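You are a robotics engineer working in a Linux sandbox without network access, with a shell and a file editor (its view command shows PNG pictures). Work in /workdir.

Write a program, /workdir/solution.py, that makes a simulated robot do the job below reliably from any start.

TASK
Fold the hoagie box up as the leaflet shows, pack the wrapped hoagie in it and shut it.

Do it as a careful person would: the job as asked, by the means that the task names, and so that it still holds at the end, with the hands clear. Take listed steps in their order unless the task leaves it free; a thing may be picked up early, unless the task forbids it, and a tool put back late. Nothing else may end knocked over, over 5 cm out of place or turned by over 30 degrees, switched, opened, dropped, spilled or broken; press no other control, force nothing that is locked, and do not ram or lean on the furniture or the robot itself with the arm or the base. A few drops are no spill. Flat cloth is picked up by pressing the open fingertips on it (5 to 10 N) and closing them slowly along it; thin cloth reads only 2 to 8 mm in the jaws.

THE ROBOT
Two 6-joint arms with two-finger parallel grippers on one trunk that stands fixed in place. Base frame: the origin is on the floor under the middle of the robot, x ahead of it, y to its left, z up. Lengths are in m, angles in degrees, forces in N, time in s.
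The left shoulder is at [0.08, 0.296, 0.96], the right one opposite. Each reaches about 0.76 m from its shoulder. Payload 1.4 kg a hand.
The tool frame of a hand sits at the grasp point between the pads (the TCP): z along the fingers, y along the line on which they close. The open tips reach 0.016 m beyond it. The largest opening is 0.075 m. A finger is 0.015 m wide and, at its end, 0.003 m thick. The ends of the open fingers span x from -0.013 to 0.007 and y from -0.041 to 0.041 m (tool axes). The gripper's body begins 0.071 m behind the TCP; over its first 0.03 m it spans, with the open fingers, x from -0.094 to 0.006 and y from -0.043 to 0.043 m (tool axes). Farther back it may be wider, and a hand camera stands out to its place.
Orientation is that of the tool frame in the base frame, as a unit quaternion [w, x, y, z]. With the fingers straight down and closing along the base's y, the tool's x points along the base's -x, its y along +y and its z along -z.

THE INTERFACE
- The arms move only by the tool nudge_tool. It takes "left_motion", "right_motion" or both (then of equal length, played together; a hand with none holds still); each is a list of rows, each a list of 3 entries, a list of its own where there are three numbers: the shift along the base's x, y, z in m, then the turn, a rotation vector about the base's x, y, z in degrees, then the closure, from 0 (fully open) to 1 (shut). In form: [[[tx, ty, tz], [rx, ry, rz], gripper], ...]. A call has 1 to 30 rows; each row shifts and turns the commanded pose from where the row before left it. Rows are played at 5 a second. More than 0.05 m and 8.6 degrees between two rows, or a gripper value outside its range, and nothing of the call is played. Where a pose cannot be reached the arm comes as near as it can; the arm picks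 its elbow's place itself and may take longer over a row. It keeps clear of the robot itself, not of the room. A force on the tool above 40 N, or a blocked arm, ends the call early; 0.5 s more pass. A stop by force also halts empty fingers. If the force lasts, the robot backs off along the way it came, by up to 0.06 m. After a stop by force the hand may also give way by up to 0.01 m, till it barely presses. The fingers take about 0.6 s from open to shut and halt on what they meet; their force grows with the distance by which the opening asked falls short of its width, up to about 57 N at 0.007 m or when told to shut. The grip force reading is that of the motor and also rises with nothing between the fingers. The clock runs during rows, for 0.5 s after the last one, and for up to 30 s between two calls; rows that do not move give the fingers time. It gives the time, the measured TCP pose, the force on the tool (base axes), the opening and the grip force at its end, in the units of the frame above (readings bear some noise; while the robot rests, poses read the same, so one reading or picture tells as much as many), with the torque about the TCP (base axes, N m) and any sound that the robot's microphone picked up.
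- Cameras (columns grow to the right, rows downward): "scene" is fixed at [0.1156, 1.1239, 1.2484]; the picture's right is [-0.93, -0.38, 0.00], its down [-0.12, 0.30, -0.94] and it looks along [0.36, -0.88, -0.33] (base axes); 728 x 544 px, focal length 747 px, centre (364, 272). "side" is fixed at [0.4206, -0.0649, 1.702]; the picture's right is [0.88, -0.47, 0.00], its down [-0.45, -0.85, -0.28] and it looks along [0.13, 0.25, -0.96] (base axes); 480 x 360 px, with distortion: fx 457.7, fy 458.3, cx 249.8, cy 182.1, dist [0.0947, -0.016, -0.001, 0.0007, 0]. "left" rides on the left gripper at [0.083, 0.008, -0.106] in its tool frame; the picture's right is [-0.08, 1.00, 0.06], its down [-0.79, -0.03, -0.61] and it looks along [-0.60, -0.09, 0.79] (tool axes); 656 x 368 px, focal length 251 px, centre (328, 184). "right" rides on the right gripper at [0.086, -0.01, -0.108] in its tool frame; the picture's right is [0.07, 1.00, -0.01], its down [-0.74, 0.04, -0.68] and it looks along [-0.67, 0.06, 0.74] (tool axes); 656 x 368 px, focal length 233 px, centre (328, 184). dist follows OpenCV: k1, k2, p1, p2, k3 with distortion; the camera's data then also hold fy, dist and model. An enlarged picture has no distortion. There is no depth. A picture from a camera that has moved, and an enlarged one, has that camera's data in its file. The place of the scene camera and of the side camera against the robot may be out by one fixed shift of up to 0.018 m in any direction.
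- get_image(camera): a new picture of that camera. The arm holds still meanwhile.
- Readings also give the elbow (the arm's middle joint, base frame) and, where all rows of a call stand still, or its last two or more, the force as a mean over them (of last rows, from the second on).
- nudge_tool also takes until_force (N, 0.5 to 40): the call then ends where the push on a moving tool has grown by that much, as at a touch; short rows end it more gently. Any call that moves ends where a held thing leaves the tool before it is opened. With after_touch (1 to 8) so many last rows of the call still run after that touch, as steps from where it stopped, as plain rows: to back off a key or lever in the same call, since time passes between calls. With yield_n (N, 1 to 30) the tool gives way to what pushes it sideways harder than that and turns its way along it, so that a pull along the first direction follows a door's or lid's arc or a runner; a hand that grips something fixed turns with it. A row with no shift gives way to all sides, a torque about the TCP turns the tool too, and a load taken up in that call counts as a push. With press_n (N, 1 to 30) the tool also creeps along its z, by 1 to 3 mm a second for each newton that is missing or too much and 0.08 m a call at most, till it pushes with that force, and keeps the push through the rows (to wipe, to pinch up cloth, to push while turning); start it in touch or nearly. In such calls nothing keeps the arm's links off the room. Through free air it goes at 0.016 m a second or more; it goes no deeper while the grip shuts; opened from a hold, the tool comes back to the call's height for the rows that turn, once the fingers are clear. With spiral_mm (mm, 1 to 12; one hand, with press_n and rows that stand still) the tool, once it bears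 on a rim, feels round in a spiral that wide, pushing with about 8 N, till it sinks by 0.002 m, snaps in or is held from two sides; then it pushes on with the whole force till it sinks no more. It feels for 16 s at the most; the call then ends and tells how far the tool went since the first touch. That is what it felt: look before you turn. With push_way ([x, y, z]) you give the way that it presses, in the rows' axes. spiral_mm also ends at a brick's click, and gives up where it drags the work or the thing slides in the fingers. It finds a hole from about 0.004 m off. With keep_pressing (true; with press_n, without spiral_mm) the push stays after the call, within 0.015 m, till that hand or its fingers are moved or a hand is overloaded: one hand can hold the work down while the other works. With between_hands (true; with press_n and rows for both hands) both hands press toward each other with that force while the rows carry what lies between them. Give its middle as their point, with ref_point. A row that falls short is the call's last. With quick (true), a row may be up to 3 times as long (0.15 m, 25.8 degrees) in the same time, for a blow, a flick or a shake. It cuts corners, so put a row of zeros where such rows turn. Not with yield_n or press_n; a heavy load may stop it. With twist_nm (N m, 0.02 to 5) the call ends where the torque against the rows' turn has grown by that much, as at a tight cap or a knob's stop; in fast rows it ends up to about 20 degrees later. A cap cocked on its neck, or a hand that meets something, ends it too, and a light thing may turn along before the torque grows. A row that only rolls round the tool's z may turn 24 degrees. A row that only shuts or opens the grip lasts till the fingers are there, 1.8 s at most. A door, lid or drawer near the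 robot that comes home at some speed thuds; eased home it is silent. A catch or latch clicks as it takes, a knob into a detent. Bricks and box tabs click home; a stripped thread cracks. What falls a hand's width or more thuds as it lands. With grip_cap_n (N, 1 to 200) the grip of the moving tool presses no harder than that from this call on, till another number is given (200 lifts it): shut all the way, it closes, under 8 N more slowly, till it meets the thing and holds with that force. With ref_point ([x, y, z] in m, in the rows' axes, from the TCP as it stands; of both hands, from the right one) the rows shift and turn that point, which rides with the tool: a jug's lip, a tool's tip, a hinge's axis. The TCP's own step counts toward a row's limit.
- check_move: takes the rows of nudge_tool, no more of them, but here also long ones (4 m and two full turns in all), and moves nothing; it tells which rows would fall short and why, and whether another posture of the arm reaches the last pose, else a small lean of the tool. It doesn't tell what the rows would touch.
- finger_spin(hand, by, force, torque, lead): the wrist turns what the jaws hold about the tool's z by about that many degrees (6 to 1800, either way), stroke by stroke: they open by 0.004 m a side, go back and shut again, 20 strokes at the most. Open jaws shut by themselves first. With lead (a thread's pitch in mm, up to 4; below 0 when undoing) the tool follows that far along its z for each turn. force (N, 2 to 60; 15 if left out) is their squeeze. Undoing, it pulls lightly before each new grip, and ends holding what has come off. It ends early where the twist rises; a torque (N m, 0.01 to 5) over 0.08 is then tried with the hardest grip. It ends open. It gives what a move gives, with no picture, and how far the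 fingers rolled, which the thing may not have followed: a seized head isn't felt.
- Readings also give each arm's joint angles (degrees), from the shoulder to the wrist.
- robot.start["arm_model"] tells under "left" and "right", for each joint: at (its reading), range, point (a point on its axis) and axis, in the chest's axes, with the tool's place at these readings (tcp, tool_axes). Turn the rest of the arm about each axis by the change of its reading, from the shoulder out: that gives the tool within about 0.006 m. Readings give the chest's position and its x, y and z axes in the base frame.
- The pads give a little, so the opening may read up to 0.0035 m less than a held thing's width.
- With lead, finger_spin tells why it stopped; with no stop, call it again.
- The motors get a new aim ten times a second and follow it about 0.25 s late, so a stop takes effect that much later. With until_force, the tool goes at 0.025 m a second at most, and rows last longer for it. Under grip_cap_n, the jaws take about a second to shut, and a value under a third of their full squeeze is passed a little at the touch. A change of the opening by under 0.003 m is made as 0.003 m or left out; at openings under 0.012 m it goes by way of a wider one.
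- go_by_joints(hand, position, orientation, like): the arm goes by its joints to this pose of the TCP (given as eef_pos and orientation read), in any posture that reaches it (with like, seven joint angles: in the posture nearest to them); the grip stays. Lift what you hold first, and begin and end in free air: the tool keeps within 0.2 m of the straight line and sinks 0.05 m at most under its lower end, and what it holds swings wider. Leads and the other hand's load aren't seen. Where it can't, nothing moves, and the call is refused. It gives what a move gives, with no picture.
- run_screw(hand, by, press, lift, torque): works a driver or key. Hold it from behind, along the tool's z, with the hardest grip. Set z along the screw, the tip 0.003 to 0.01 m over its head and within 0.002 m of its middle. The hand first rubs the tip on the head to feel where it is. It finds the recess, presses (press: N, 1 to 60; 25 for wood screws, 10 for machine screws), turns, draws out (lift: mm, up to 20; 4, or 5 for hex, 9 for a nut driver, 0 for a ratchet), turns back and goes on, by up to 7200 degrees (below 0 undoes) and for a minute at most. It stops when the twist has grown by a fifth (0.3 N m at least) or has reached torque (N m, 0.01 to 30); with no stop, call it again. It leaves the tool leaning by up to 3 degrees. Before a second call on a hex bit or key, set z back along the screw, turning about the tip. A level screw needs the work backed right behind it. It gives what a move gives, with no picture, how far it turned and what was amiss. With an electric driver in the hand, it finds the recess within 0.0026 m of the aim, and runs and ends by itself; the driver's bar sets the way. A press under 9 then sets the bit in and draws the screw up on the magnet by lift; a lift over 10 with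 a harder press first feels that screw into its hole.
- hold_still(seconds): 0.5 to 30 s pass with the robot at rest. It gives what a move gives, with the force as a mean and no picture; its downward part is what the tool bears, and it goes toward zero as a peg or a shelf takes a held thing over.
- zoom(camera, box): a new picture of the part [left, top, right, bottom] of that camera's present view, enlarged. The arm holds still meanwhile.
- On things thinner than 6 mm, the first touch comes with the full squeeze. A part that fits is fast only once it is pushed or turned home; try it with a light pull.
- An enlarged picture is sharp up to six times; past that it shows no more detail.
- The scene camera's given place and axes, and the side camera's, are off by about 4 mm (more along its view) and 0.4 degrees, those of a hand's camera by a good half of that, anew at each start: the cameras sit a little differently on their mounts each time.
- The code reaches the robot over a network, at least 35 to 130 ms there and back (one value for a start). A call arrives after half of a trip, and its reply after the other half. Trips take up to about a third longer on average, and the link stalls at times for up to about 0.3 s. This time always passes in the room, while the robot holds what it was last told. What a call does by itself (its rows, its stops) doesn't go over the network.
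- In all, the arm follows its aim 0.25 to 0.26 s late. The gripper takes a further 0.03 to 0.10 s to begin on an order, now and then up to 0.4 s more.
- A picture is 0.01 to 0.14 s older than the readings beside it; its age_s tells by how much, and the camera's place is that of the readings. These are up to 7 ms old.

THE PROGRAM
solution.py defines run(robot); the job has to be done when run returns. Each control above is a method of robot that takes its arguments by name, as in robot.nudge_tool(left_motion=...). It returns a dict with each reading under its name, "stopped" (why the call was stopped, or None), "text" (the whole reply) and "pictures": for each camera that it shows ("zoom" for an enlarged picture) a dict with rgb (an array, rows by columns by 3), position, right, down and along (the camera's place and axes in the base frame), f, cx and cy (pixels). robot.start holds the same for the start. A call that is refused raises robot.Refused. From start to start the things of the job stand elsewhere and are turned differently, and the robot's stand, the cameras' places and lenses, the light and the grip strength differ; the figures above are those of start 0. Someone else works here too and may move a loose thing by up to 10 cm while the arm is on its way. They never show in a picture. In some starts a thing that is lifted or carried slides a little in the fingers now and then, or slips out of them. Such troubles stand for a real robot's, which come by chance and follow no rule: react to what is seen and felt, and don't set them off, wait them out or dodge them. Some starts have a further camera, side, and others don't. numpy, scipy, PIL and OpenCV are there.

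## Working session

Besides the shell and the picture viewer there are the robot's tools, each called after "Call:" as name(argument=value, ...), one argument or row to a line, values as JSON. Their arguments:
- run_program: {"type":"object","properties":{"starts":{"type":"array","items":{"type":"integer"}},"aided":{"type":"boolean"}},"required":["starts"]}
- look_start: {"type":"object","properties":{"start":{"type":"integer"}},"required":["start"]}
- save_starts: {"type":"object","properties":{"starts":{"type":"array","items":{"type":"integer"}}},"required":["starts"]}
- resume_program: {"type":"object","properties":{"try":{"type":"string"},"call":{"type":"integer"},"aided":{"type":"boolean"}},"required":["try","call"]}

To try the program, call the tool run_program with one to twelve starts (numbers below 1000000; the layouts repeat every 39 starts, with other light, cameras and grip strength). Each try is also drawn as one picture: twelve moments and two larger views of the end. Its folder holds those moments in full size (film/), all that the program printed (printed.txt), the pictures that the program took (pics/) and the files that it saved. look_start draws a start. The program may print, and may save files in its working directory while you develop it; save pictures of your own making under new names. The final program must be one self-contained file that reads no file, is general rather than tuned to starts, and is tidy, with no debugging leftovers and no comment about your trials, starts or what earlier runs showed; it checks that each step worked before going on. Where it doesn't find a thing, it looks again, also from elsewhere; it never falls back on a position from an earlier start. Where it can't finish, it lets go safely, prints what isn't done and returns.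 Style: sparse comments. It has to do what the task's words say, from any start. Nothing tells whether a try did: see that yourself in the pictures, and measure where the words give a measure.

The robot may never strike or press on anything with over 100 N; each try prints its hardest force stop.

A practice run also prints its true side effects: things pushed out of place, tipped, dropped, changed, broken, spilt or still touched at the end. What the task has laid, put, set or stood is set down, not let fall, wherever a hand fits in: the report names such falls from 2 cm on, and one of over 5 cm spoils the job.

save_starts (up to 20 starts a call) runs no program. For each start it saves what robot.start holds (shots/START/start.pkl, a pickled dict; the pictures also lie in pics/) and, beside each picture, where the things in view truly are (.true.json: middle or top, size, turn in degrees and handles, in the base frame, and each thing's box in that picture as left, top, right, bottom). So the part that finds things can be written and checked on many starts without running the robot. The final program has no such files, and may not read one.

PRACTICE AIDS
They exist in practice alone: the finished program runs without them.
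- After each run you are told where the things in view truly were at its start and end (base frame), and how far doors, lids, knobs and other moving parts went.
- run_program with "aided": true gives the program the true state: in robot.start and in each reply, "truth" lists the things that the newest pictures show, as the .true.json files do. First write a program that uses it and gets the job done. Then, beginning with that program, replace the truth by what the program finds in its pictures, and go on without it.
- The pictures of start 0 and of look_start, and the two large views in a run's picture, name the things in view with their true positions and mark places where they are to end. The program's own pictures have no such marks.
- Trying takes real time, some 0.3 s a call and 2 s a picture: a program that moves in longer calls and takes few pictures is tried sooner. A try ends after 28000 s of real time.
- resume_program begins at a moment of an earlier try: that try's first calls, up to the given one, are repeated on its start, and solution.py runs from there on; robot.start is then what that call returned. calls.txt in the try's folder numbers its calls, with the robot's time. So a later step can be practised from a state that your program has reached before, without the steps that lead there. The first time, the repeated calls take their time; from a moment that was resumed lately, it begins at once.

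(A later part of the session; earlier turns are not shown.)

```bash
cd /workdir && sed -n 330,896p src/e_job.py
```

```text
        rig.look({**moved_to(spot + (4, 0, 0)), 'pitch': (1.5 * by[-1] - 33, 7), 'back': (82, 6)},
                 {**moved_to(spot + (20 * len(by), 0, 0), 25), 'back': (84, 6)}, resting=75)
        if rig['pitch'] > 11 or rig['x'] > spot[0] + 45:
            break
    return rig['pitch'] > 9


def stop_rocking(rig):
    here = rig.at(1)
    rig.go(1, shifted(here, (-50, 0, 75)), here._replace(p=(20, 170, 230)), WATCH)


def take_front(rig, s):
    for _ in range(4):
        tipped = rig['front'] + rig['pitch'] < 14
        if tipped and not rock_back(rig):
            stop_rocking(rig)
            rig.look()
            continue
        slope = rig['front'] + rig['pitch']
        grip = gaping(front_grip(rig, s, max(slope, 50)), 66 if slope < 35 else 36)
        rig.go(s, backed(grip, 60))
        rig.reach(s, grip, step=15, rounds=2)
        held = rig.pinch(s)
        if tipped:
            stop_rocking(rig)
        if held:
            break
        rig.go(s, grip, backed(grip, 70))
        rig.watch(s)
        rig.look({'front': (None, 10)})
    else:
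        raise Failed('the front wall could not be pinched')
    if slope < 80:
        stages = ((12, 60, 3), (4, 72, 3)) * int(slope < 35) + ((0, 85, 5), (0, 92, 10))
        rig.go(s, *(pushing(front_grip(rig, s, a, {'roll': 0, 'pitch': p, 'z': .9 * p, 'front': a - p}), 0, 0, -n)
                    for p, a, n in stages), step=12)
    rig.look({'front': (87, 5), 'back': (None, 6)})
    (R, t), here = rig.panel(s, 'front'), rig.at(s)
    rig.holder, rig.hold = s, Pose((here.p - t) @ R, R.T @ here.R)
    spot = work_spot(rig)
    if (abs(rig.mean[[0, 1, 5]] - spot) > (15, 20, 5)).any():
        lifted = shifted(holding(rig, s, 0), (0, 0, 3))
        rig.go(s, lifted)
        rig.reach(s, rig.over(s, spot, lifted), step=15)
        rig.go(s, rig.over(s, spot, holding(rig, s)), step=10)
        rig.look({**moved_to(spot), 'front': (88, 4)})
    else:
        rig.go(s, holding(rig, s), step=10)
        rig.look({'front': (88, 4)})


def leave_front(rig):
    s, rest = rig.holder, 88 if rig.fixed else 68
    rig.go(s, *(holding(rig, s, n, a) for n, a in ((3, 88), (2, 44 + rest / 2), (0, rest))), step=15)
    rig.grip(s, 34)
    rig.holder = 0
    rig.go(s, backed(rig.at(s), 60))
    rig.watch(s)
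    rig.look({'front': (rest, 6)})


def hold_with(rig, s):
    """Have the left hand (1), the right hand (-1) or neither (0) hold the box by its front wall."""
    if rig.holder not in (0, s):
        leave_front(rig)
    if rig.holder != s:
        take_front(rig, s)


# ---------------------------------------------------------------- the ears and the side walls

def fold_ear(rig, s, name):
    w = 1 if name == 'back ear' else -1
    first, then = (hand(-25, -45, 60), hand(-42, -45, 60)) if w > 0 else [hand(8, -20, 90)] * 2

    def at(inward, out, R, push=(0, 0), z=32):
        return Pose(vec(w * (52.5 + 30 * cs(rig[name[:-4]])[0] - inward), 112.4 + out, z), R, 0, (-w * push[0], push[1], 0))

    for attempt in range(4):
        if rig[name, s] > 70:
            return
        if w > 0:
            rig.go(s, Pose((-20, 210, 110), hand(-10, -40, 50)), at(30, 95, first, z=70), at(-42, 85, first), at(-48, 32, first))
        else:
            rig.go(s, at(-22, 60, first, z=90), at(-22, 34, first))
        rig.reach(s, at(0, 28, first, (1.8, 0)), at(19, 20, then, (1.3, -1.2)))
        rig.trim[s] /= 2
        rig.reach(s, at(24, 0, then, (0, -3)))
        rig.reach(s, at(22, -21 - 3 * attempt, then, (-1, -2.5), z=23 - 8 * w))
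        rig.wait(3)
        rig.go(s, at(28, 0, then, (0, -1)), at(28, 22, then), backed(at(28, 25, then), 70), step=15)
        rig.watch(s)
        rig.look({(name, s): (80, 12)})
    if rig[name, s] < 62:
        raise Failed(f'the {HAND[s]} {name} does not stay in')


def flatten_wing(rig, s):
    """The wing by which the blank was carried would stand in the way of the side wall."""
    def grip(bend, gap=0):
        pose = turned(Pose(vec(172.5, 132.8, 1.5), Ry(90) @ hand(0, -45, 90), gap), (0, 104.8, 1.5), Rx(bend))
        return rig.on(s, 'lid', pose)

    for attempt in range(3):
        bend = rig['wing', s]
        if bend < 8:
            return
        rig.go(s, Pose((-10, 185, 135), hand(-15, -35, 90)), backed(grip(bend, 52), 50))
        rig.reach(s, grip(bend, 52), step=20, rounds=2)
        if rig.pinch(s):
            rig.go(s, grip(5), grip(-14 - 6 * attempt))
            rig.wait(2)
            rig.go(s, grip(-4))
        rig.grip(s, 52)
        rig.go(s, backed(rig.at(s), 50), Pose((-20, 195, 140), hand(-10, -30, 60)))
        rig.watch(s)
        rig.look({('wing', s): (0, 12), 'lid': (None, 5)})


def spoke(angle):
    return vec(0, *cs(angle))


def side_grip(angle, gap=0, moment=0):
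    R = Rx(angle - 90) @ hand(np.interp(angle, (20, 70), (0, -30)), 0, 0)
    return Pose(vec(-20, 115.7, 1.5) + 106 * spoke(angle), R, gap, spoke(angle + 90) * moment / 106)


def side_push(outer, inner=0, moment=150, r=40):
    """One jaw behind the inner wall. As that rolls over, the jaws open so that the other stays behind the outer wall."""
    tip = (vec(-15, 115.7, 1.5) + 61.1 * spoke(outer) + 6.7 * spoke(outer + min(inner, 90))
           + r * spoke(outer + inner) - 4 * spoke(outer + inner + 90))
    R = hand(np.interp(outer, (20, 60), (0, -32)), -np.interp(outer + inner, (30, 90, 180, 270), (58, 42, 18, 0)), 0)
    gap = np.clip((np.interp(inner, (110, 150), (128, 120)) - tip[1]) / R[1, 1], 0, 75) if inner else 0
    return Pose(tip + R[:, 1] * gap / 2, R, gap, spoke(outer + inner + 90) * moment / (r if inner else 108))


def start_side_wall(rig, s):
    """Raise this end of the box, pinch the side wall's end and bend it, so that it stays off the table."""
    R = Rz(12) @ Rx(36 - 90) @ DOWN
    end = Pose(vec(-20, 220, 1.5), DOWN)
    for roll in (7, 10, 13):
        rig.move({s: [Pose((-20, 250, 100), R, 52)] * (roll == 7) + [Pose((-30, 285, 45), R, 52)], -s: [holding(rig, -s, -1, 88, roll, 4)]})
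        rig.look({'roll': (s * (roll - 2), 3), 'pitch': (3, 3), 'z': (2.5 * roll, 8)})
        tip = rig.on(s, ('inner', s), end).p
        if tip[2] > 28:
            break
    rig.reach(s, Pose(vec(tip[0], tip[1] + 8, max(tip[2] - 4, 28)), R, 52), Pose(tip + (0, 0, 3), R, 52), step=15, rounds=2)
    if rig.pinch(s):
        rig.move({s: [side_grip(30, 0, 150)], -s: [holding(rig, -s, 3)]}, step=8)
        rig.go(-s, holding(rig, -s), step=10)
        rig.go(s, side_grip(50, 0, 150), side_grip(75, 0, 150), step=15)
        rig.wait(2)
        rig.go(s, side_grip(45))
        rig.grip(s, 45)
        rig.go(s, backed(side_grip(45, 45), 45))
        rig.look({('outer', s): (33, 10), ('top', s): (3, 6), ('inner', s): (3, 6)})
    else:
        rig.move({s: [Pose((-30, 285, 55), R, 52)], -s: [holding(rig, -s, 0, 88, roll), holding(rig, -s)]}, step=12)
        rig.look()


def right_back_wall(rig, s):
    """Where the back wall leans out, its ear stands too high for the side wall to roll over."""
    behind = rig['back'] + .6 * rig['lid'] - 12
    way = [lid_push(95, 0, 140, 200), lid_push(behind, 0, 140, 195), lid_push(behind, 0, 140, 98)]
    rig.go(s, *way)
    rig.reach(s, lid_push(90, 150, 140), rounds=2)
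    rig.go(s, lid_push(70, 0, 140), lid_push(70, 0, 140, 195), way[0], WATCH)
    rig.look({'back': (87, 5), 'lid': (None, 5)})


def side_cradle(outer, lean, gap=74):
    """Open jaws around a side wall that is already curled, the lower one behind the outer wall."""
    R = hand(np.interp(outer, (20, 60), (0, -32)), -lean, 0)
    return Pose(vec(-15, 115.7, 1.5) + 48 * spoke(outer) - 5 * spoke(outer + 90) - R[:, 1] * gap / 2, R, gap, 2.5 * spoke(outer + 90))


def roll_side_wall(rig, s):
    """Sweep the outer wall up and roll the inner wall over the ears."""
    start = max(rig['outer', s] - 16, 10)
    if rig['top', s] + rig['inner', s] < 50:
        under = side_push(min(start, 30), 0, 0)
        rig.go(s, shifted(under, (0, 45, 90)), shifted(under, (0, 45, 10)), under)
        rig.go(s, *(side_push(a) for a in (35, 50, 65, 80, 90)), step=15)
        rig.go(s, *(side_push(90, a) for a in (20, 45, 70, 90, 110, 130, 155)), step=12)
    else:
        under = gaping(side_cradle(start + 6, 64), 74)
        rig.go(s, shifted(under, (0, 50, 60)), shifted(under, (0, 40, 10)), under)
        rig.go(s, side_cradle(start / 2 + 50, 64), side_cradle(92, 58), side_cradle(92, 45, 52), side_cradle(92, 28, 42), step=12)
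        rig.go(s, *(pushing(side_push(90, a, r=26), 0, 0, -5) for a in (110, 130, 155)), step=5)


def side_shape(s, *angles, spread=3):
    return {(name, s): (a, spread) for name, a in zip(('outer', 'top', 'inner', 'front ear', 'back ear'), angles)}


def lock_side_wall(rig, s):
    """Squeeze and stroke the rolled wall until its tabs catch in their slots, then press them home from above."""
    jaws = Pose(vec(-12, 112, 28), hand(-27, 0, 0), 10)
    low = shifted(jaws, (0, 0, -14))
    for _ in range(4):
        rig.go(s, jaws)
        rig.reach(s, pushing(low, 0, 0, -6), step=5, rounds=2)
        rig.go(s, gaping(low, 6.5))
        rig.go(s, low, jaws, step=5)
        rig.reach(s, pushing(low, 0, 0, -6), step=5, rounds=2)
        _, v, z = rig.at(s).p
        rig.go(s, gaping(low, 14), gaping(shifted(jaws, (0, 8, -6)), 40), step=5)
        rig.look(side_shape(s, 90, 77, 102, 90, 90), side_shape(s, 68, 65, 100, 85, 85))
        if 'click' in rig.heard or z < 17 and rig['outer', s] > 84:
            break
    top = Pose(vec(-15, v - 2, 65), jaws.R, 3.5)
    rig.go(s, gaping(shifted(top, (0, 8, 18)), 40))
    for across, push in ((0, 12), (-3, 16), (3, 20)):
        if 'click' not in rig.heard:
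            rig.reach(s, shifted(top, (0, across, 9)))
            rig.reach(s, shifted(top, (0, across, 0)), pushing(shifted(top, (0, across, 0)), 0, 0, -push), step=6, rounds=1)
            rig.go(s, shifted(top, (0, across, 20)))
    rig.watch(s)
    rig.look(side_shape(s, 90, 80, 100, 90, 90), side_shape(s, 48, 46, 61, 84, 84))
    return 'click' in rig.heard and rig['outer', s] > 80


def fold_side_wall(rig, s):
    for _ in range(6):
        if rig['outer', s] < 18:
            start_side_wall(rig, s)
            continue
        if rig['back'] < 87:
            right_back_wall(rig, s)
        if rig['outer', s] < 80:
            rig.heard = ''
        roll_side_wall(rig, s)
        if lock_side_wall(rig, s):
            rig.fixed.update(side_shape(s, 90, 80, 99, 90, 90, spread=1), front=(90, 1.5), back=(90.5, 1.5))
            return
    raise Failed(f'the {HAND[s]} side wall did not click home')


def fold_back_ear(rig, s):
    """The holding hand leans over to the lid meanwhile: if the back wall tipped forward, the ear would jam."""
    flatten_wing(rig, s)
    front = 106
    for _ in range(4):
        rig.go(-s, holding(rig, -s, front=front), step=10)
        rig.look({'front': (front + 2, 4), 'back': (None, 5)})
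        if rig['back'] < 89:
            break
        front += np.clip((rig['back'] - 86) / 2, 2, 5)
    fold_ear(rig, s, 'back ear')
    rig.go(-s, holding(rig, -s), step=10)
    rig.look({'front': (88, 4), 'back': (90, 4)})


# ---------------------------------------------------------------- packing

def bring_back(rig):
    """Return the box to the work spot if it has been pushed away and the lid leaves room to grasp it."""
    if rig['lid'] < 8 and (abs(rig.mean[[0, 1, 5]] - work_spot(rig)) > (35, 45, 12)).any():
        take_front(rig, 1)
        leave_front(rig)


def wrapper_in_hand(rig):
    """The rows of the right camera's picture in which the wrapper's red begins, has its middle and ends."""
    red = rig.view('right').red
    rows = np.nonzero(red[:250, 220:440] > np.median(red) + .4)[0]
    return np.percentile(np.r_[0, rows], (5, 50, 95))


def carried(grasp, u, v, z):
    return shifted(turned(grasp, (0, 0, 0), Rz(-90)), (u, v, z))


def lift_in(rig, grasp):
    """Lift the hoagie over the side wall, unless it sags in the jaws: then put it down again."""
    here, before = rig.at(-1), wrapper_in_hand(rig)
    rig.reach(-1, shifted(here, (0, 0, 20)), carried(grasp, -3, 240, 35), carried(grasp, -3, 228, 90), step=20, rounds=2)
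    if not -44 < (wrapper_in_hand(rig) - before)[0] < 18:
        rig.reach(-1, carried(grasp, -3, 245, 35), shifted(here, (0, 0, 8)), rounds=2)
        return
    rig.reach(-1, carried(grasp, -3, 0, 90), step=25, rounds=2)
    rig.reach(-1, carried(grasp, 0, 3, 40), rounds=2)
    rig.reach(-1, carried(grasp, 2, 3, 4), rounds=2)


def pack(rig):
    beside, spot = vec(*work_spot(rig)) + (25, -255, 84), seek_hoagie(rig)
    for attempt in range(12):
        u, v, _ = rig.over(-1, spot, Pose(vec(4, 0, 0), DOWN)).p
        outside = abs(u) > 60 or abs(v) > 115
        if abs(u) < 30 and abs(v) < 9 + attempt:
            rig.watch(-1)
            rig.look()
            return
        if outside and np.linalg.norm(spot - beside) > 40:
            spot = slide_hoagie(rig, spot, *[beside + (90, 0, -40)] * int(u > 150), beside)
            rig.look()
            continue
        if outside:
            bring_back(rig)
        grasp = take_hoagie(rig, spot, 75 if outside else 68)
        with suppress(Slipped):
            if outside:
                lift_in(rig, grasp)
            else:
                rig.reach(-1, shifted(rig.at(-1), (0, 0, 12)), step=8, rounds=2)
                rig.reach(-1, carried(grasp, 0, 3, 12), carried(grasp, 2, 3, 4), rounds=2)
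        leave_hoagie(rig, 66)
        rig.look()
        spot = seek_hoagie(rig, rig.real(-1)[0])
    raise Failed('the hoagie could not be put in the box')


# ---------------------------------------------------------------- the lid

BACKSTOP = Pose(vec(60, 55, 24), Rz(-8) @ hand(0, -56, 0))
LID_HINGE = vec(52.5, 0, 62.6)


def lid_turned(pose, angle):
    return turned(pose, LID_HINGE, Ry(-angle))


def wing_pinch(bend, gap=0):
    pose = Pose(vec(52.5, 130.8, 118.6), hand(0, -52, -90), gap)
    return lid_turned(turned(pose, (52.5, 104.8, 0), Rz(bend)), -5)


def wing_jaws(v, before, gap, push=(0, 0)):
    """Jaws from the side around lid and wing, the front one so far before the lid."""
    return Pose(vec(57.5 - before + gap / 2, v, 112), hand(3, -55, -90), gap, (-push[0], -push[1], 0))


def bend_wing(rig, s):
    rig.go(s, *(pushing(wing_pinch(a), 0, 0, -2) for a in (35, 60, 90, 110, 125)), step=12)
    rig.wait(3)
    rig.go(s, wing_pinch(100), wing_pinch(75))
    rig.grip(s, 30)
    rig.go(s, backed(wing_pinch(75, 30), 45), Pose((10, 165, 135), wing_pinch(45).R, 30), wing_jaws(160, 32, 60))


def squeeze_wings(rig, holds):
    """Squeeze bent wings flat on the lid. A hand for which a pose is given holds the lid there instead."""
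    rig.move({s: [wing_jaws(128, 32, 60)] for s in HAND if s not in holds})
    for way, (inward, down), step in (([wing_jaws(108, 32, 60, (.5, 4)), wing_jaws(86, 28, 60, (-1, 3))], (2.5, 1), 10),
                                      ([wing_jaws(82, 20, 36, (0, 2))], (1.5, 1), 5), ([wing_jaws(82, 8, 10)], (0, 0), 5)):
        rig.move({s: [pushing(holds[s], 0, -inward, -down)] if s in holds else way for s in HAND}, step)


def fold_wings(rig):
    for attempt in range(4):
        bends = {s: rig['wing', s] for s in HAND}
        if min(bends.values()) > 86 - 2 * attempt:
            return
        bring_back(rig)
        flat = [s for s in HAND if bends[s] < 50]
        rig.move({s: [Pose((20, 230, 150), hand(-10, -40, -70), 60),
                      backed(wing_pinch(bends[s], 60), 50) if s in flat else wing_jaws(160, 32, 60)] for s in HAND})
        if flat:
            rig.steer({s: [wing_pinch(bends[s], 60)] for s in flat}, 20, 2)
            if not all([rig.pinch(s) for s in flat]):
                raise Failed('the wings could not be pinched')
            last = flat[-1]
            if -last in flat:
                bend_wing(rig, -last)
            squeeze_wings(rig, {last: wing_pinch(bends[last])})
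            bend_wing(rig, last)
        squeeze_wings(rig, {-s: wing_jaws(82, 8, 10) for s in flat[-1:]})
        rig.wait(4)
        rig.move({s: [wing_jaws(82, 28, 50)] for s in HAND})
        rig.move({s: [wing_jaws(125, 28, 50), wing_jaws(170, 28, 50)] for s in HAND}, 15)
        rig.watch(1, -1)
        rig.look(*({('wing', 1): (a, 10), ('wing', -1): (b, 10), 'lid': (-10, 6)} for a, b in product((96, 62, 10), repeat=2)))
    raise Failed('the wings do not stay folded')


def tuck_pinch(lid, tuck, gap=0, along=32, v=5):
    pose = Pose(vec(52.5, v, 164.1 + along), hand(0, -55, -90), gap)
    return lid_turned(turned(pose, (52.5, 0, 164.1), Ry(-tuck)), lid)


def fold_tuck(rig):
    """A left fingertip behind the box keeps it from sliding, from here on until the lid is shut."""
    bring_back(rig)
    rig.go(1, shifted(BACKSTOP, (22, 140, 70)), shifted(BACKSTOP, (22, 0, 0)))
    for attempt in range(3):
        grip = tuck_pinch(rig['lid'] + 1.45 * (rig['back'] - 90), rig['tuck'], 52, 35)
        rig.go(-1, Pose((40, 190, 230), hand(0, -55, -90), 52), backed(grip, 70))
        rig.steer({1: [shifted(BACKSTOP, (2, 0, 0))], -1: [grip]}, 20)
        if rig.pinch(-1):
            rig.move({1: [pushing(BACKSTOP, -1.5, 0, 0)],
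                      -1: [pushing(tuck_pinch(-5, a), 1, 0, -6) for a in (35, 60, 84 + 6 * attempt)]}, 12)
            rig.wait(3)
            rig.move({1: [shifted(BACKSTOP, (3, 0, 0))], -1: [tuck_pinch(-5, 45)]})
        rig.grip(-1, 30)
        rig.go(-1, backed(rig.at(-1), 60))
        rig.look({'tuck': (44, 12), 'lid': (None, 7)})
        if rig['tuck'] > 36 - 3 * attempt:
            return
    raise Failed('the tuck flap does not stay folded')


def lid_press(angle, moment=0, r=68, gap=70):
    """The rear jaw on the lid."""
    c, s = cs(angle)
    tilt = Ry(np.interp(angle, (66, 85), (-25, 0)))
    tip = vec(52.5 - r * s + 4 * c, -BACKSTOP.p[1], 62.6 + r * c + 4 * s)
    return Pose(tip - tilt[:, 0] * gap / 2, tilt @ hand(0, -24, -90), gap, vec(-c, 0, -s) * moment / r)


def corner_jaws(lid, tuck, gap, push=(0, 0), clear=4.5, along=38):
    """Jaws astride the tuck flap's crease, the front one on the flap."""
    c, s = cs(lid + tuck)
    tilt = Ry(min(88 - lid - tuck / 2, .21 * (lid + tuck) - 28))
    tip = tuck_pinch(lid, tuck, 0, along, -BACKSTOP.p[1]).p + clear * vec(c, 0, s)
    return Pose(tip + tilt[:, 0] * gap / 2, tilt @ hand(0, -24, -90), gap, (push[0], 0, -push[1]))


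def look_at_lid(rig, lid, tuck, spread=7):
    others = ({'lid': (a, 7), 'tuck': (b, 11)} for a, b in product((-5, 15, 35, 55, 72), (45, 80, 110, 135)))
    rig.look({'lid': (lid, spread), 'tuck': (tuck, 1.3 * spread)}, *others)


def tucked(rig):
    return rig['lid'] > 56 and rig['lid'] + rig['tuck'] > 162


def draw_lid(rig, along, over):
    """Draw the lid over with the front jaw on the flap, then bend the flap in against a finger behind the box."""
    lid, tuck = rig['lid'] + 1.4 * (rig['back'] - 90), rig['tuck']
    near = corner_jaws(lid, tuck, 74, (0, 0), 15, along)
    rig.move({1: [shifted(BACKSTOP, (22, 140, 70)), shifted(BACKSTOP, (22, 0, 0))], -1: [shifted(near, (0, 30, 50)), shifted(near, (12, 0, 0))]})
    rig.steer({1: [shifted(BACKSTOP, (2, 0, 0))], -1: [corner_jaws(lid + 3, tuck, 74, (-.5, 0), along=along)]})
    rig.reach(-1, *(corner_jaws(a, tuck + 4 * n, 74, (-1.5, n), along=along) for a, n in ((lid / 2 + over / 2, 1), (over - 2, 2))), rounds=2)
    for tuck, push in ((72, (1, 5)), (90, (2.5, 6.5))):
        rig.steer({1: [pushing(BACKSTOP, -.7 * push[0], 0, 0)], -1: [corner_jaws(over, tuck, 74, push)]}, rounds=2)
    look_at_lid(rig, over + 2, 90)


def let_go_of_lid(rig):
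    rig.grip(-1, 74, grip_cap_n=200)
    here = Pose(rig.at(-1).p, hand(0, -24, -90), 74)
    rig.move({1: [shifted(BACKSTOP, (20, 0, 0)), shifted(BACKSTOP, (20, 140, 70)), WATCH],
              -1: [backed(here, 40), backed(here, 120), WATCH]})


def jaw_tip(rig, which):
    """The tip of the right hand's front (-1) or rear (1) jaw."""
    here = rig.at(-1)
    return here.p + which * here.R[:, 1] * rig.opening(-1) / 2


def tuck_in(rig):
    """Close the jaws on lid and flap, so that the flap clears the front wall, and lower it behind that."""
    along = 42
    for _ in range(4):
        over = np.clip(2 * rig['lid'], 26, 40)
        draw_lid(rig, along, over)
        along += np.clip(.6 * (rig['lid'] - over), -5, 5)
        if rig['tuck'] > 72:
            closing = (corner_jaws(over + 2, a, gap, (2.5, 6.5), along=35) for a, gap in np.linspace((94, 68), (114, 45), 6))
            rig.reach(-1, *closing, rounds=1, step=3, grip_cap_n=14)
            look_at_lid(rig, over, 113)
        if rig['tuck'] > 95:
            rig.reach(-1, corner_jaws(47, 117, 41, (3, 6), clear=2, along=34), step=7, rounds=2)
            rig.reach(-1, corner_jaws(68, 117, 37, (3, 6), clear=2, along=33), step=7)
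            look_at_lid(rig, 69, 116)
            if tucked(rig):
                return
        let_go_of_lid(rig)
        look_at_lid(rig, rig['lid'] / 2, rig['tuck'] / 2 + 12)
    raise Failed('the tuck flap did not go in behind the front wall')


def push_lid_down(rig):
    """Roll the front jaw out from behind the front wall while the rear one keeps the lid from rising, then push."""
    here = pushing(gaping(rig.at(-1), rig.opening(-1) + 2), 2, 0, -5.5)
    tilt = np.degrees(np.arctan2(here.R[2, 1], here.R[0, 1]))
    rig.go(-1, *(turned(here, jaw_tip(rig, 1), Ry(k * (tilt - 14))) for k in (.5, 1)), step=3, grip_cap_n=200)
    rig.move({1: [BACKSTOP], -1: [lid_press(75, 420, 68, 54)]}, 3)
    rig.go(-1, lid_press(82, 500), lid_press(90, 900), step=5)
    rig.wait(8)
    let_go_of_lid(rig)
    look_at_lid(rig, 91, 89, 3)


def shut_lid(rig):
    """Tuck the flap in, press the lid home at its front edge and look along it from both ends."""
    if not tucked(rig):
        tuck_in(rig)
        push_lid_down(rig)
    for moment in (1000, 1400, 1800):
        if not tucked(rig):
            break
        above = lid_press(rig['lid'] - 6, 0, 86, 0)
        rig.go(-1, backed(above, 60), above)
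        rig.go(-1, lid_press(90, moment, 86, 0), step=5)
        rig.wait(6)
        rig.go(-1, above, backed(above, 60), WATCH)
        rig.move({s: [Pose((0, 235, 60), hand(0, -55, 0))] for s in HAND})
        look_at_lid(rig, 91, 89, 3)
        rig.watch(1, -1)
        if rig['lid'] + rig['back'] > 175:
            return
    raise Failed('the lid does not stay shut')


# ---------------------------------------------------------------- the job

# What is done, the hand that holds the front wall meanwhile, the function and its arguments.
STEPS = [('finding the box', 0, survey),
         ('moving the hoagie aside', 0, clear_the_way),
         ('folding the back wall', 0, fold_back_wall),
         ('folding the front wall', 0, take_front, -1),
         ('folding the left back ear', -1, fold_back_ear, 1),
         ('folding the right back ear', 1, fold_back_ear, -1),
         ('folding the right front ear', 1, fold_ear, -1, 'front ear'),
         ('folding the left front ear', -1, fold_ear, 1, 'front ear'),
         ('folding the left side wall', -1, fold_side_wall, 1),
         ('folding the right side wall', 1, fold_side_wall, -1),
         ('packing the hoagie', 0, pack),
         ('folding the wings', 0, fold_wings),
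         ('folding the tuck flap', 0, fold_tuck),
         ('shutting the lid', 0, shut_lid)]


def let_go(rig):
    """Put down what is held and draw both hands away."""
    if rig.carrying:
        here, rig.carrying = rig.at(-1), False
        rig.go(-1, shifted(here, (0, 0, 14 - here.p[2])), step=8)
    rig.holder, opened = 0, {s: gaping(rig.at(s), min(rig.opening(s) + 28, 75)) for s in HAND}
    rig.move({s: [pose] * 3 for s, pose in opened.items()}, grip_cap_n=200)
    for s in sorted(HAND, key=lambda s: -opened[s].p[2]):
        rig.go(s, backed(opened[s], 60), shifted(backed(opened[s], 60), (0, 50, 40)))
        rig.watch(s)


def perform(rig, holder, step, *args):
    """Do one step; if it goes wrong, let go, look and begin it anew."""
    for attempt in range(3):
        try:
            if attempt:
                let_go(rig)
                if step is not survey:
                    rig.look()
            hold_with(rig, holder)
            return step(rig, *args)
        except Failed:
            if attempt == 2:
                raise


def run(robot):
    rig = Rig(robot)
    for i, (_, *step) in enumerate(STEPS):
        try:
            perform(rig, *step)
        except (Failed, robot.Refused) as reason:
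            with suppress(Failed, robot.Refused):
                let_go(rig)
            print(f"Stopped, as {reason}. Not done: {', '.join(name for name, *_ in STEPS[i:])}.")
            return
    print('The box is folded, packed and shut.')
```

```bash
cd /workdir && cat src/a_geo.py | sed -n 1,135p; ls dev; ls runs 2>/dev/null | tail -5; ls
```

```text
"""Fold the hoagie box, pack the hoagie and shut the lid. Lengths are in mm, angles in degrees."""
import re
from collections import namedtuple
from contextlib import suppress
from itertools import product

import cv2
import numpy as np
from scipy.linalg import block_diag
from scipy.optimize import minimize
from scipy.spatial.transform import Rotation

UP = np.array([0, 0, 1.])
DOWN = np.diag([-1., 1, -1])
HAND = {1: 'left', -1: 'right'}


def vec(*a):
    return np.array(a, float)


def cs(a):
    return np.cos(np.radians(a)), np.sin(np.radians(a))


def unit(v):
    return v / np.maximum(np.linalg.norm(v, axis=-1, keepdims=True), 1e-9)


def rot(v):
    return cv2.Rodrigues(np.radians(np.asarray(v, float)))[0]


def rotvec(R):
    return np.degrees(Rotation.from_matrix(R).as_rotvec())


def Rx(a):
    return rot([a, 0, 0])


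def Ry(a):
    return rot([0, a, 0])


def Rz(a):
    return rot([0, 0, a])


# ---------------------------------------------------------------- the box
# Box axes: u toward the lid, v to the left, z up from the table.

def die_line():
    """Panel: parent, point on its crease, axis of the crease, outline in the flat blank."""
    def rect(u0, u1, v0, v1):
        return [(u0, v0), (u1, v0), (u1, v1), (u0, v1)]

    ear = [(55, 112.4), (111, 112.4), (111, 136), (94.5, 160.5), (55, 160.5)]
    wing = [(115, 104.8), (208, 104.8), (190, 156), (157, 156), (138, 146), (123, 128)]
    tuck = [(215.1, -100), (255, -100), (269.5, -85), (269.5, 85), (255, 100), (215.1, 100)]
    panels = {'base': (None, (0, 0), (0, 0), rect(-52.5, 52.5, -115.7, 115.7)),
              'front': ('base', (-52.5, 0), (0, 1), rect(-113.5, -52.5, -112.4, 112.4)),
              'back': ('base', (52.5, 0), (0, -1), rect(52.5, 113.6, -112.4, 112.4)),
              'lid': ('back', (113.6, 0), (0, -1), rect(113.6, 215.1, -104.8, 104.8)),
              'tuck': ('lid', (215.1, 0), (0, -1), tuck)}
    for s in HAND:
        for name, parent, v, outline in (
                ('front ear', 'front', 112.4, [(-u, v) for u, v in ear[::-1]]),
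                ('back ear', 'back', 112.4, ear),
                ('wing', 'lid', 104.8, wing),
                ('outer', 'base', 115.7, rect(-53, 53, 115.7, 176.8)),
                ('top', ('outer', s), 176.8, rect(-50, 50, 176.8, 183.5)),
                ('inner', ('top', s), 183.5, [(-50, 183.5), (50, 183.5), (47, 244), (-47, 244)])):
            panels[name, s] = (parent, (0, v * s), (s, 0), [(u, v * s) for u, v in outline[::s]])
    return panels


PANELS = die_line()
# The state of the box: position, roll, pitch, yaw, then the angle of every crease.
KEYS = ['x', 'y', 'z', 'roll', 'pitch', 'yaw'] + list(PANELS)[1:]
IX = {k: i for i, k in enumerate(KEYS)}
N_BOX = len(KEYS)


def lineage(name):
    return [name] + lineage(PANELS[name][0]) if name else []


CARRIED = np.array([[k in lineage(name) for k in KEYS[6:]] for name in PANELS])
CREASE_POINT = np.array([(*p[1], 1.5) for p in PANELS.values()])
CREASE_AXIS = np.array([(*p[2], 0.) for p in PANELS.values()])


def panel_frames(state):
    frames = {'base': (Rz(state[5]) @ Ry(state[4]) @ Rx(state[3]), state[:3])}
    for name, angle in zip(KEYS[6:], state[6:]):
        parent, point, axis, _ = PANELS[name]
        R, c = rot([axis[0] * angle, axis[1] * angle, 0]), vec(*point, 1.5)
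        R0, t0 = frames[parent]
        frames[name] = R0 @ R, R0 @ (c - R @ c) + t0
    return tuple(map(np.array, zip(*frames.values())))


def outline_tables():
    sides, marks = np.zeros((len(PANELS), 10, 3)), []
    sides[..., 2] = -1e3
    for k, (_, _, _, outline) in enumerate(PANELS.values()):
        corners = np.array(outline, float)
        for i, (a, b) in enumerate(zip(corners, np.roll(corners, -1, 0))):
            d, n = unit(b - a), int(np.linalg.norm(b - a) / 7)
            out = vec(d[1], -d[0])
            sides[k, i] = *out, -out @ a
            marks += [(k, *(a + (b - a) * (j + .5) / n), 1.5, *out, 0) for j in range(n)]
    marks = np.array(marks)
    return sides, marks[:, 0].astype(int), marks[:, 1:4], marks[:, 4:]


SIDES, MARK_PANEL, MARK_POINT, MARK_OUT = outline_tables()
GRID = np.array(list(product(range(-108, 270, 10), range(-240, 241, 10), [1.])))
DOT_PANEL, DOT = np.nonzero((SIDES @ GRID.T).max(1) < -3)


def cast(frames, eye, points):
    """Per panel and point, the share of the way from the eye at which the panel is met."""
    R, t = frames
    e = np.einsum('kij,ki->kj', R, eye - t)[:, None]
    d = (points - eye) @ R
    share = (1.5 - e[..., 2]) / np.where(abs(d[..., 2]) < 1e-6, 1e-6, d[..., 2])
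    hit = e[..., :2] + share[..., None] * d[..., :2]
    inside = (hit @ SIDES[..., :2].transpose(0, 2, 1) + SIDES[:, None, :, 2]).max(-1) < 0
    return np.where(inside & (share > 0), share, np.inf)


def place(frames, panel, points):
    return np.einsum('nij,nj->ni', frames[0][panel], points) + frames[1][panel]
build.py
cal1.py
cal2.py
dry.py
dry2.py
e1.py
e10.py
e11.py
e12.py
e13.py
e14.py
e15.py
e16.py
e17.py
e18.py
e19.py
e2.py
e20.py
e21.py
e22.py
e23.py
e24.py
e25.py
e26.py
e27.py
e28.py
e29.py
e3.py
e30.py
e31.py
e32.py
e33.py
e34.py
e4.py
e5.py
e6.py
e7.py
e8.py
e9.py
e_job_079.py
e_job_088.py
ed.py
geo.py
h.py
harness.py
hf.py
hg.py
ht.py
hv.py
jump.py
kin.py
last.sh
lay2.py
layout.py
layouts.pkl
lib0.py
lid.py
lk.py
lock.py
mk.sh
model.py
mont.py
orient.py
pv.sh
rect.py
res.py
shut_ok.py
side.py
stats.py
steps.py
sum.py
tk.py
tp.py
tr.py
vc.py
ve.py
vt.py
walls.py
wing.py
093_start89
093_start91
093_start92
093_start94
093_start95
__pycache__
dev
pics
runs
shots
solution.py
src
start0
view
```

```bash
cd /workdir && cat dev/tk.py; cat dev/harness.py; cat dev/build.py; cat dev/ed.py; python dev/tk.py 093_start89 093_start94 2>&1 | head -120
```

```text
"""tk.py [n=attempts] RUN..: per call of the tuck-in: L,T, front tip along/clear of the flap, rear tip before the crease/clear of the lid, box shift in u at the hands"""
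import sys,glob; A=sys.argv[1:]; sys.argv=sys.argv[:1]; sys.path.insert(0,'/workdir/dev')
from lk import *
O=dict(a.split('=') for a in A if '=' in a); A=[a for a in A if '=' not in a]
A=[d.split('/')[-2].replace('_start','_') for a in A if '_' not in a for d in sorted(glob.glob(f'/workdir/runs/{a}*/looks.pkl'))]+[a for a in A if '_' in a]
for run in A:
    d=f"/workdir/runs/{run.replace('_','_start')}"; T=pickle.load(open(d+'/trace.pkl','rb')); cp=pickle.load(open(d+'/cp.pkl','rb'))
    if 13 not in cp: continue
    a,b=pickle.loads(zlib.decompress(base64.b64decode(cp[13][1])))[2]; G=lambda p:b[:3]+Rz(b[5]-a[5])@(1000*np.array(p)-a[:3])
    o=[]; known={}; u0=None
    for i,(step,w,r,mean,table) in enumerate(T):
        known.update({t['name'].replace('hoagie box ',''):t for t in r.get('truth',[])})
        if step!=13 or (i+1<len(T) and T[i+1][1]==w and 'all' not in O) or r['t']<float(O.get('t0',0)): continue
        if w.startswith(('let_go','push_lid','shut')) and 't1' not in O or r['t']>float(O.get('t1',9999)): break
        g=Rig.__new__(Rig); g.mean,g.table,g.reading=mean,table,r
        R=Rz(known['hoagie box']['yaw']+90+b[5]-a[5]); H=G(known['lid']['pivot']); L,K=known['lid']['now'],known['tuck flap']['now']
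        tip,Q=g.real(-1); f,e=[((tip+k*Q[:,1]*g.opening(-1)/2-H)@R)[[0,2]] for k in (1,-1)]
        if f[0]>e[0]: f,e=e,f
        D=lambda x:vec(-cs(x)[1],cs(x)[0]); C=101.5*D(L); u=(H+R@vec(0,55,0))[0]; u0=u0 or u
        o.append(f"{L:.0f},{K:.0f} a{(f-C)@D(L+K):.0f}/{(f-C)@D(L+K-90):.0f}"+(f" b{-(e-C)@D(L):.0f}/{(e-C)@D(L-90):.0f} g{g.opening(-1):.0f}" if g.opening(-1)<70 else '')+(f" u{u-u0:.0f}" if abs(u-u0)>2 else ''))
    print(run,' | '.join(o[int(O.get('skip',1)):]))


# ======== development harness
import pickle, traceback, sys, base64, zlib, time
from scipy.optimize import least_squares
np.set_printoptions(formatter={'float_kind': lambda x: '%.0f' % x}, linewidth=220)
LOG = open('log.txt', 'w')
def log(*a): print(*a, file=LOG, flush=True)
TN = {'front': ('front wall', 'F', (-52.5, 0), (-82.9, 0)), 'back': ('back wall', 'B', (52.5, 0), (83.1, 0)), 'lid': ('lid', 'L', (113.6, 0), (164.5, 0)), 'tuck': ('tuck flap', 'T', (215.1, 0), (242.3, 0))}
for s_, h_ in HAND.items():
    for k_, n_, c_, a_, b_ in (('front ear', 'front ear', 'fe', (-83.9, 112.4), (-81.6, 135.5)), ('back ear', 'back ear', 'be', (83.9, 112.4), (81.6, 135.5)), ('wing', 'lid wing', 'w', (162.5, 104.8), (164.3, 127)),
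                               ('outer', 'outer wall', 'o', (0, 115.7), (0, 146.4)), ('top', 'wall top', 't', (0, 176.8), (0, 180.3)), ('inner', 'inner wall', 'i', (0, 183.5), (0, 213.6))):
        TN[k_, s_] = (h_ + ' ' + n_, h_[0] + c_, (a_[0], a_[1] * s_), (b_[0], b_[1] * s_))
SHORT = ['x', 'y', 'z', 'roll', 'pit', 'yaw'] + [TN[k][1] for k in KEYS[6:]]
D = {'truth': {}, 'gauge': None, 'last': np.zeros(N_BOX), 'looks': [], 'cp': {}, 'calls': 0, 'step': 0}

class Spy:
    def __init__(s, robot): s.r = robot; s.start = robot.start; s.Refused = robot.Refused
    def __getattr__(s, k):
        def f(**a):
            r = getattr(s.r, k)(**a)
            if r.get('pictures'): D['truth'].update({t['name'].replace('hoagie box ', ''): t for t in r.get('truth', [])})
            if r.get('stopped'): log('    STOP', where(), r['stopped'][:75])
            for q in r:
                if 'out of reach' in q: log('    SHORT', where(), q[:5], r[q][-80:])
            if r.get('heard'): log('    HEARD', where(), r['heard'])
            if k == 'nudge_tool': D.setdefault('trace', []).append((D['step'], where(), {q: v for q, v in r.items() if q not in ('text', 'pictures')}, D['rig'].mean.copy(), D['rig'].table))
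            return r
        return f

def where():
    st = [f for f in traceback.extract_stack() if JOB0 < f.lineno < JOB1]
    return f'{st[-1].name}:{st[-1].lineno - JOB0}' if st else ''

def true_state(T, guess):
    x = guess.copy(); K = [k for k in TN if TN[k][0] in T]
    if not K: return None
    for k in K: x[IX[k]] = T[TN[k][0]]['now']
    idx = np.array([list(PANELS).index(k) for k in K for _ in (0, 1)]); P = np.array([(*TN[k][j], 1.5) for k in K for j in (2, 3)])
    Q = np.array([T[TN[k][0]][j] for k in K for j in ('pivot', 'centre')]) * 1000
    free = list(range(6)) + [IX[k] for k in TN if k not in K]
    def res(p):
        y = x.copy(); y[free] = p
        return np.r_[(place(panel_frames(y), idx, P) - Q).ravel(), (p - x[free]) * .01]
    x[free] = least_squares(res, x[free]).x
    return x

def gauged(t):
    a, b = D['gauge']; t = t.copy(); t[:3] = b[:3] + Rz(b[5] - a[5]) @ (t[:3] - a[:3]); t[5] += b[5] - a[5]
    return t

def pack_view(v):
    return {**{k: a for k, a in vars(v).items() if k in ('name', 'f', 'centre', 'side', 'carrier', 'mount', 'spheres', 'radii')},
            'jpg': cv2.imencode('.jpg', v.rgb[..., ::-1], [cv2.IMWRITE_JPEG_QUALITY, 96, cv2.IMWRITE_JPEG_SAMPLING_FACTOR, cv2.IMWRITE_JPEG_SAMPLING_FACTOR_444])[1]}

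def dump(rec):
    with open('looks.pkl', 'ab') as f: pickle.dump(rec, f)

_settle, _hoagie = Rig.settle, find_hoagie
def settle(self, priors, *a):
    mean, cov = priors[0]
    rec = dict(kind='box', step=D['step'], where=where(), t=self.reading['t'], mean=mean.copy(), cov=cov.copy(), before=self.mean.copy(), flat=self.flat, table=self.table, views=[pack_view(v) for v in self.views], priors=priors)
    t0 = time.process_time(); err = None
    try: out = _settle(self, priors, *a)
    except Failed as e: out, err = None, e
    t0 = time.process_time() - t0
    x = self.mean[:N_BOX].copy(); o = ''; guess = x.copy(); wide = [k for k in TN if cov[IX[k], IX[k]] > 40]
    for k in wide:
        if D['truth'] and TN[k][0] not in D['truth']: self.view('scene', place(panel_frames(x), [list(PANELS).index(k)], np.array([(*TN[k][2], 1.5)]))[0], 50)
    unknown = [k for k in TN if TN[k][0] not in D['truth']]; rec['unknown'] = [IX[k] for k in unknown]
    for k in unknown: guess[IX[k]] = mean[IX[k]]
    t = true_state(D['truth'], guess); D['truth'] = {}
    if t is not None:
        if self.flat and (D['gauge'] is None or np.linalg.norm((gauged(t) - x)[:3]) < 10): D['gauge'] = t, x
        t = gauged(t); e = x - t
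        o = ' ERR ' + ' '.join(f'{n}{v:+.0f}' for n, v, lim in zip(SHORT, e, [2.5, 2.5, 2.5, 1.5, 2, 1.5] + [4] * 4 + [7] * 12) if abs(v) > lim)
        o = (o if len(o) > 5 else '') + ''.join(f' {TN[k][1]}?' for k in unknown if k in wide)
        if USE_TRUTH and not self.flat: self.mean[:N_BOX] = t; o = o if SHOW_ERR else ''
    rec.update(truth=t, est=x); dump(rec); D['n'] = D.get('n', -1) + 1
    y = (x if t is None else t).copy(); y[2] -= self.table; ch = abs(y - D['last']) > 2.5; D['last'][ch] = y[ch]
    if ch.any() or o: log(f"  #{D['n']} {self.reading['t']:.0f}s {where()}", ' '.join(f'{n}={v:.0f}' for n, v, c in zip(SHORT, y, ch) if c) + o)
    if t is not None and y[2] < -40: raise Failed('fell')
    if err and not USE_TRUTH: raise err
    return True if USE_TRUTH and not self.flat else out
Rig.settle = settle

def find_hoagie(views, box, z, *a):
    f = _hoagie(views, box, z, *a); h = D['truth'].get('wrapped hoagie'); D['truth'] = {}; t = None
    if h and D['gauge']: t = gauged(np.r_[np.array(h['centre']) * 1000, 0, 0, h['yaw']])
    dump(dict(kind='hoagie', step=D['step'], where=where(), box=box.copy(), z=z, extra=a, mean=D['rig'].mean.copy(), views=[pack_view(v) for v in views], truth=t, est=f)); D['n'] = D.get('n', -1) + 1
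    log(f"  #{D['n']} hoagie", f, '' if t is None else f"tilt {h['tilt']} true {t}" if f is None else f"err {np.r_[f[:2] - t[:2], z - t[2], (f[2] - t[5] + 90) % 180 - 90]}")
    return f

_init = Failed.__init__
def _loud(self, *a): _init(self, *a); log('    RAISE', where(), str(a[0])[:70])
Failed.__init__ = _loud

def run(robot):
    spy = Spy(robot); first = 0
    if RESUME:
        first, state, D['gauge'] = pickle.loads(zlib.decompress(base64.b64decode(RESUME)))
        rig = Rig.__new__(Rig); vars(rig).update(state, robot=spy, reading=robot.start, views=[]); rig.hold = rig.hold and Pose(*rig.hold)
    else: rig = Rig(spy)
    D['rig'] = rig; result = 'ALL DONE'
    if RESUME and RELOOK == 2: rig.look(side_shape(1, 48, 46, 61, 84, 84))
    if RESUME and RELOOK == 1: rig.aim = {s: rig.read(s) for s in HAND}; rig.look({'lid': (None, 20), 'tuck': (None, 20)})
    try:
        for i, (name, *args) in enumerate(STEPS):
            if i < first: continue
            state = {k: v for k, v in vars(rig).items() if k not in ('robot', 'views', 'reading')}; state['hold'] = rig.hold and tuple(rig.hold); state['scene'] = dict(rig.scene, rgb=np.zeros(np.shape(rig.scene['rgb']), np.uint8))
            D['cp'][i] = rig.reading['t'], base64.b64encode(zlib.compress(pickle.dumps((i, state, D['gauge'])))); D['step'] = i
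            if i > LAST: result = 'stopped as asked'; break
            log(f'[{i}] {name}'); perform(rig, *args)
    except Failed as e: result = f'FAILED [{i}] {e}'
    except Exception: result = f'CRASH [{i}] ' + traceback.format_exc()[-600:]
    log(result, f"{rig.reading['t']:.0f}s"); pickle.dump(D['cp'], open('cp.pkl', 'wb')); pickle.dump(D.get('trace'), open('trace.pkl', 'wb'))
"""build.py [truth=1] [err=0] [last=N] [run=NNN_startK step=I]"""
import sys,pickle,re,glob
A=dict(a.split('=') for a in sys.argv[1:]); rd=lambda f:open('/workdir/'+f).read()
def source(A):
    head=''.join(rd('src/'+f) for f in ('a_geo.py','b_arm.py','c_vis.py','d_rig.py')); job=rd('src/e_job.py'); res=None
    if 'run' in A:
        d=glob.glob(f"/workdir/runs/{A['run']}")[0]; t,res=pickle.load(open(d+'/cp.pkl','rb'))[int(A['step'])]
        L=open(d+'/calls.txt').read().splitlines(); print(d.split('/')[-1],t,[l[:60] for l in L if any(abs(float(x)-t)<.3 for x in re.findall(r'(\d+\.\d+) s',l))])
    n=head.count('\n')
    return head+job+f"\nJOB0, JOB1, USE_TRUTH, SHOW_ERR, LAST, RELOOK, RESUME = {n}, {n+job.count(chr(10))}, {A.get('truth',0)}, {A.get('err',0)}, {A.get('last',99)}, {A.get('relook',0)}, {res!r}\n"+rd('dev/harness.py')
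if __name__=='__main__': s=source(A); compile(s,'s','exec'); open('/workdir/solution.py','w').write(s)
def sub(f,*pairs):
    f=f if '/' in f else '/workdir/src/'+{'a':'a_geo','b':'b_arm','c':'c_vis','d':'d_rig','e':'e_job'}[f]+'.py'
    s=open(f).read()
    for a,b in zip(pairs[::2],pairs[1::2]):
        assert s.count(a)==1,(s.count(a),a); s=s.replace(a,b)
    open(f,'w').write(s)
def func(f,name,text):
    """replace a whole top-level function or method"""
    import re
    f='/workdir/src/'+{'a':'a_geo','b':'b_arm','c':'c_vis','d':'d_rig','e':'e_job'}[f]+'.py'; s=open(f).read()
    m=re.search(r'^( *)def '+name+r'\(.*\n(?:(?:\1 .*)?\n)*',s,re.M); old=m[0].rstrip('\n')
    open(f,'w').write(s.replace(old,text.strip('\n')))
Traceback (most recent call last):
  File "/workdir/dev/tk.py", line 7, in <module>
    d=f"/workdir/runs/{run.replace('_','_start')}"; T=pickle.load(open(d+'/trace.pkl','rb')); cp=pickle.load(open(d+'/cp.pkl','rb'))
                                                                  ~~~~^^^^^^^^^^^^^^^^^^^^^
FileNotFoundError: [Errno 2] No such file or directory: '/workdir/runs/093_startstart89/trace.pkl'
```

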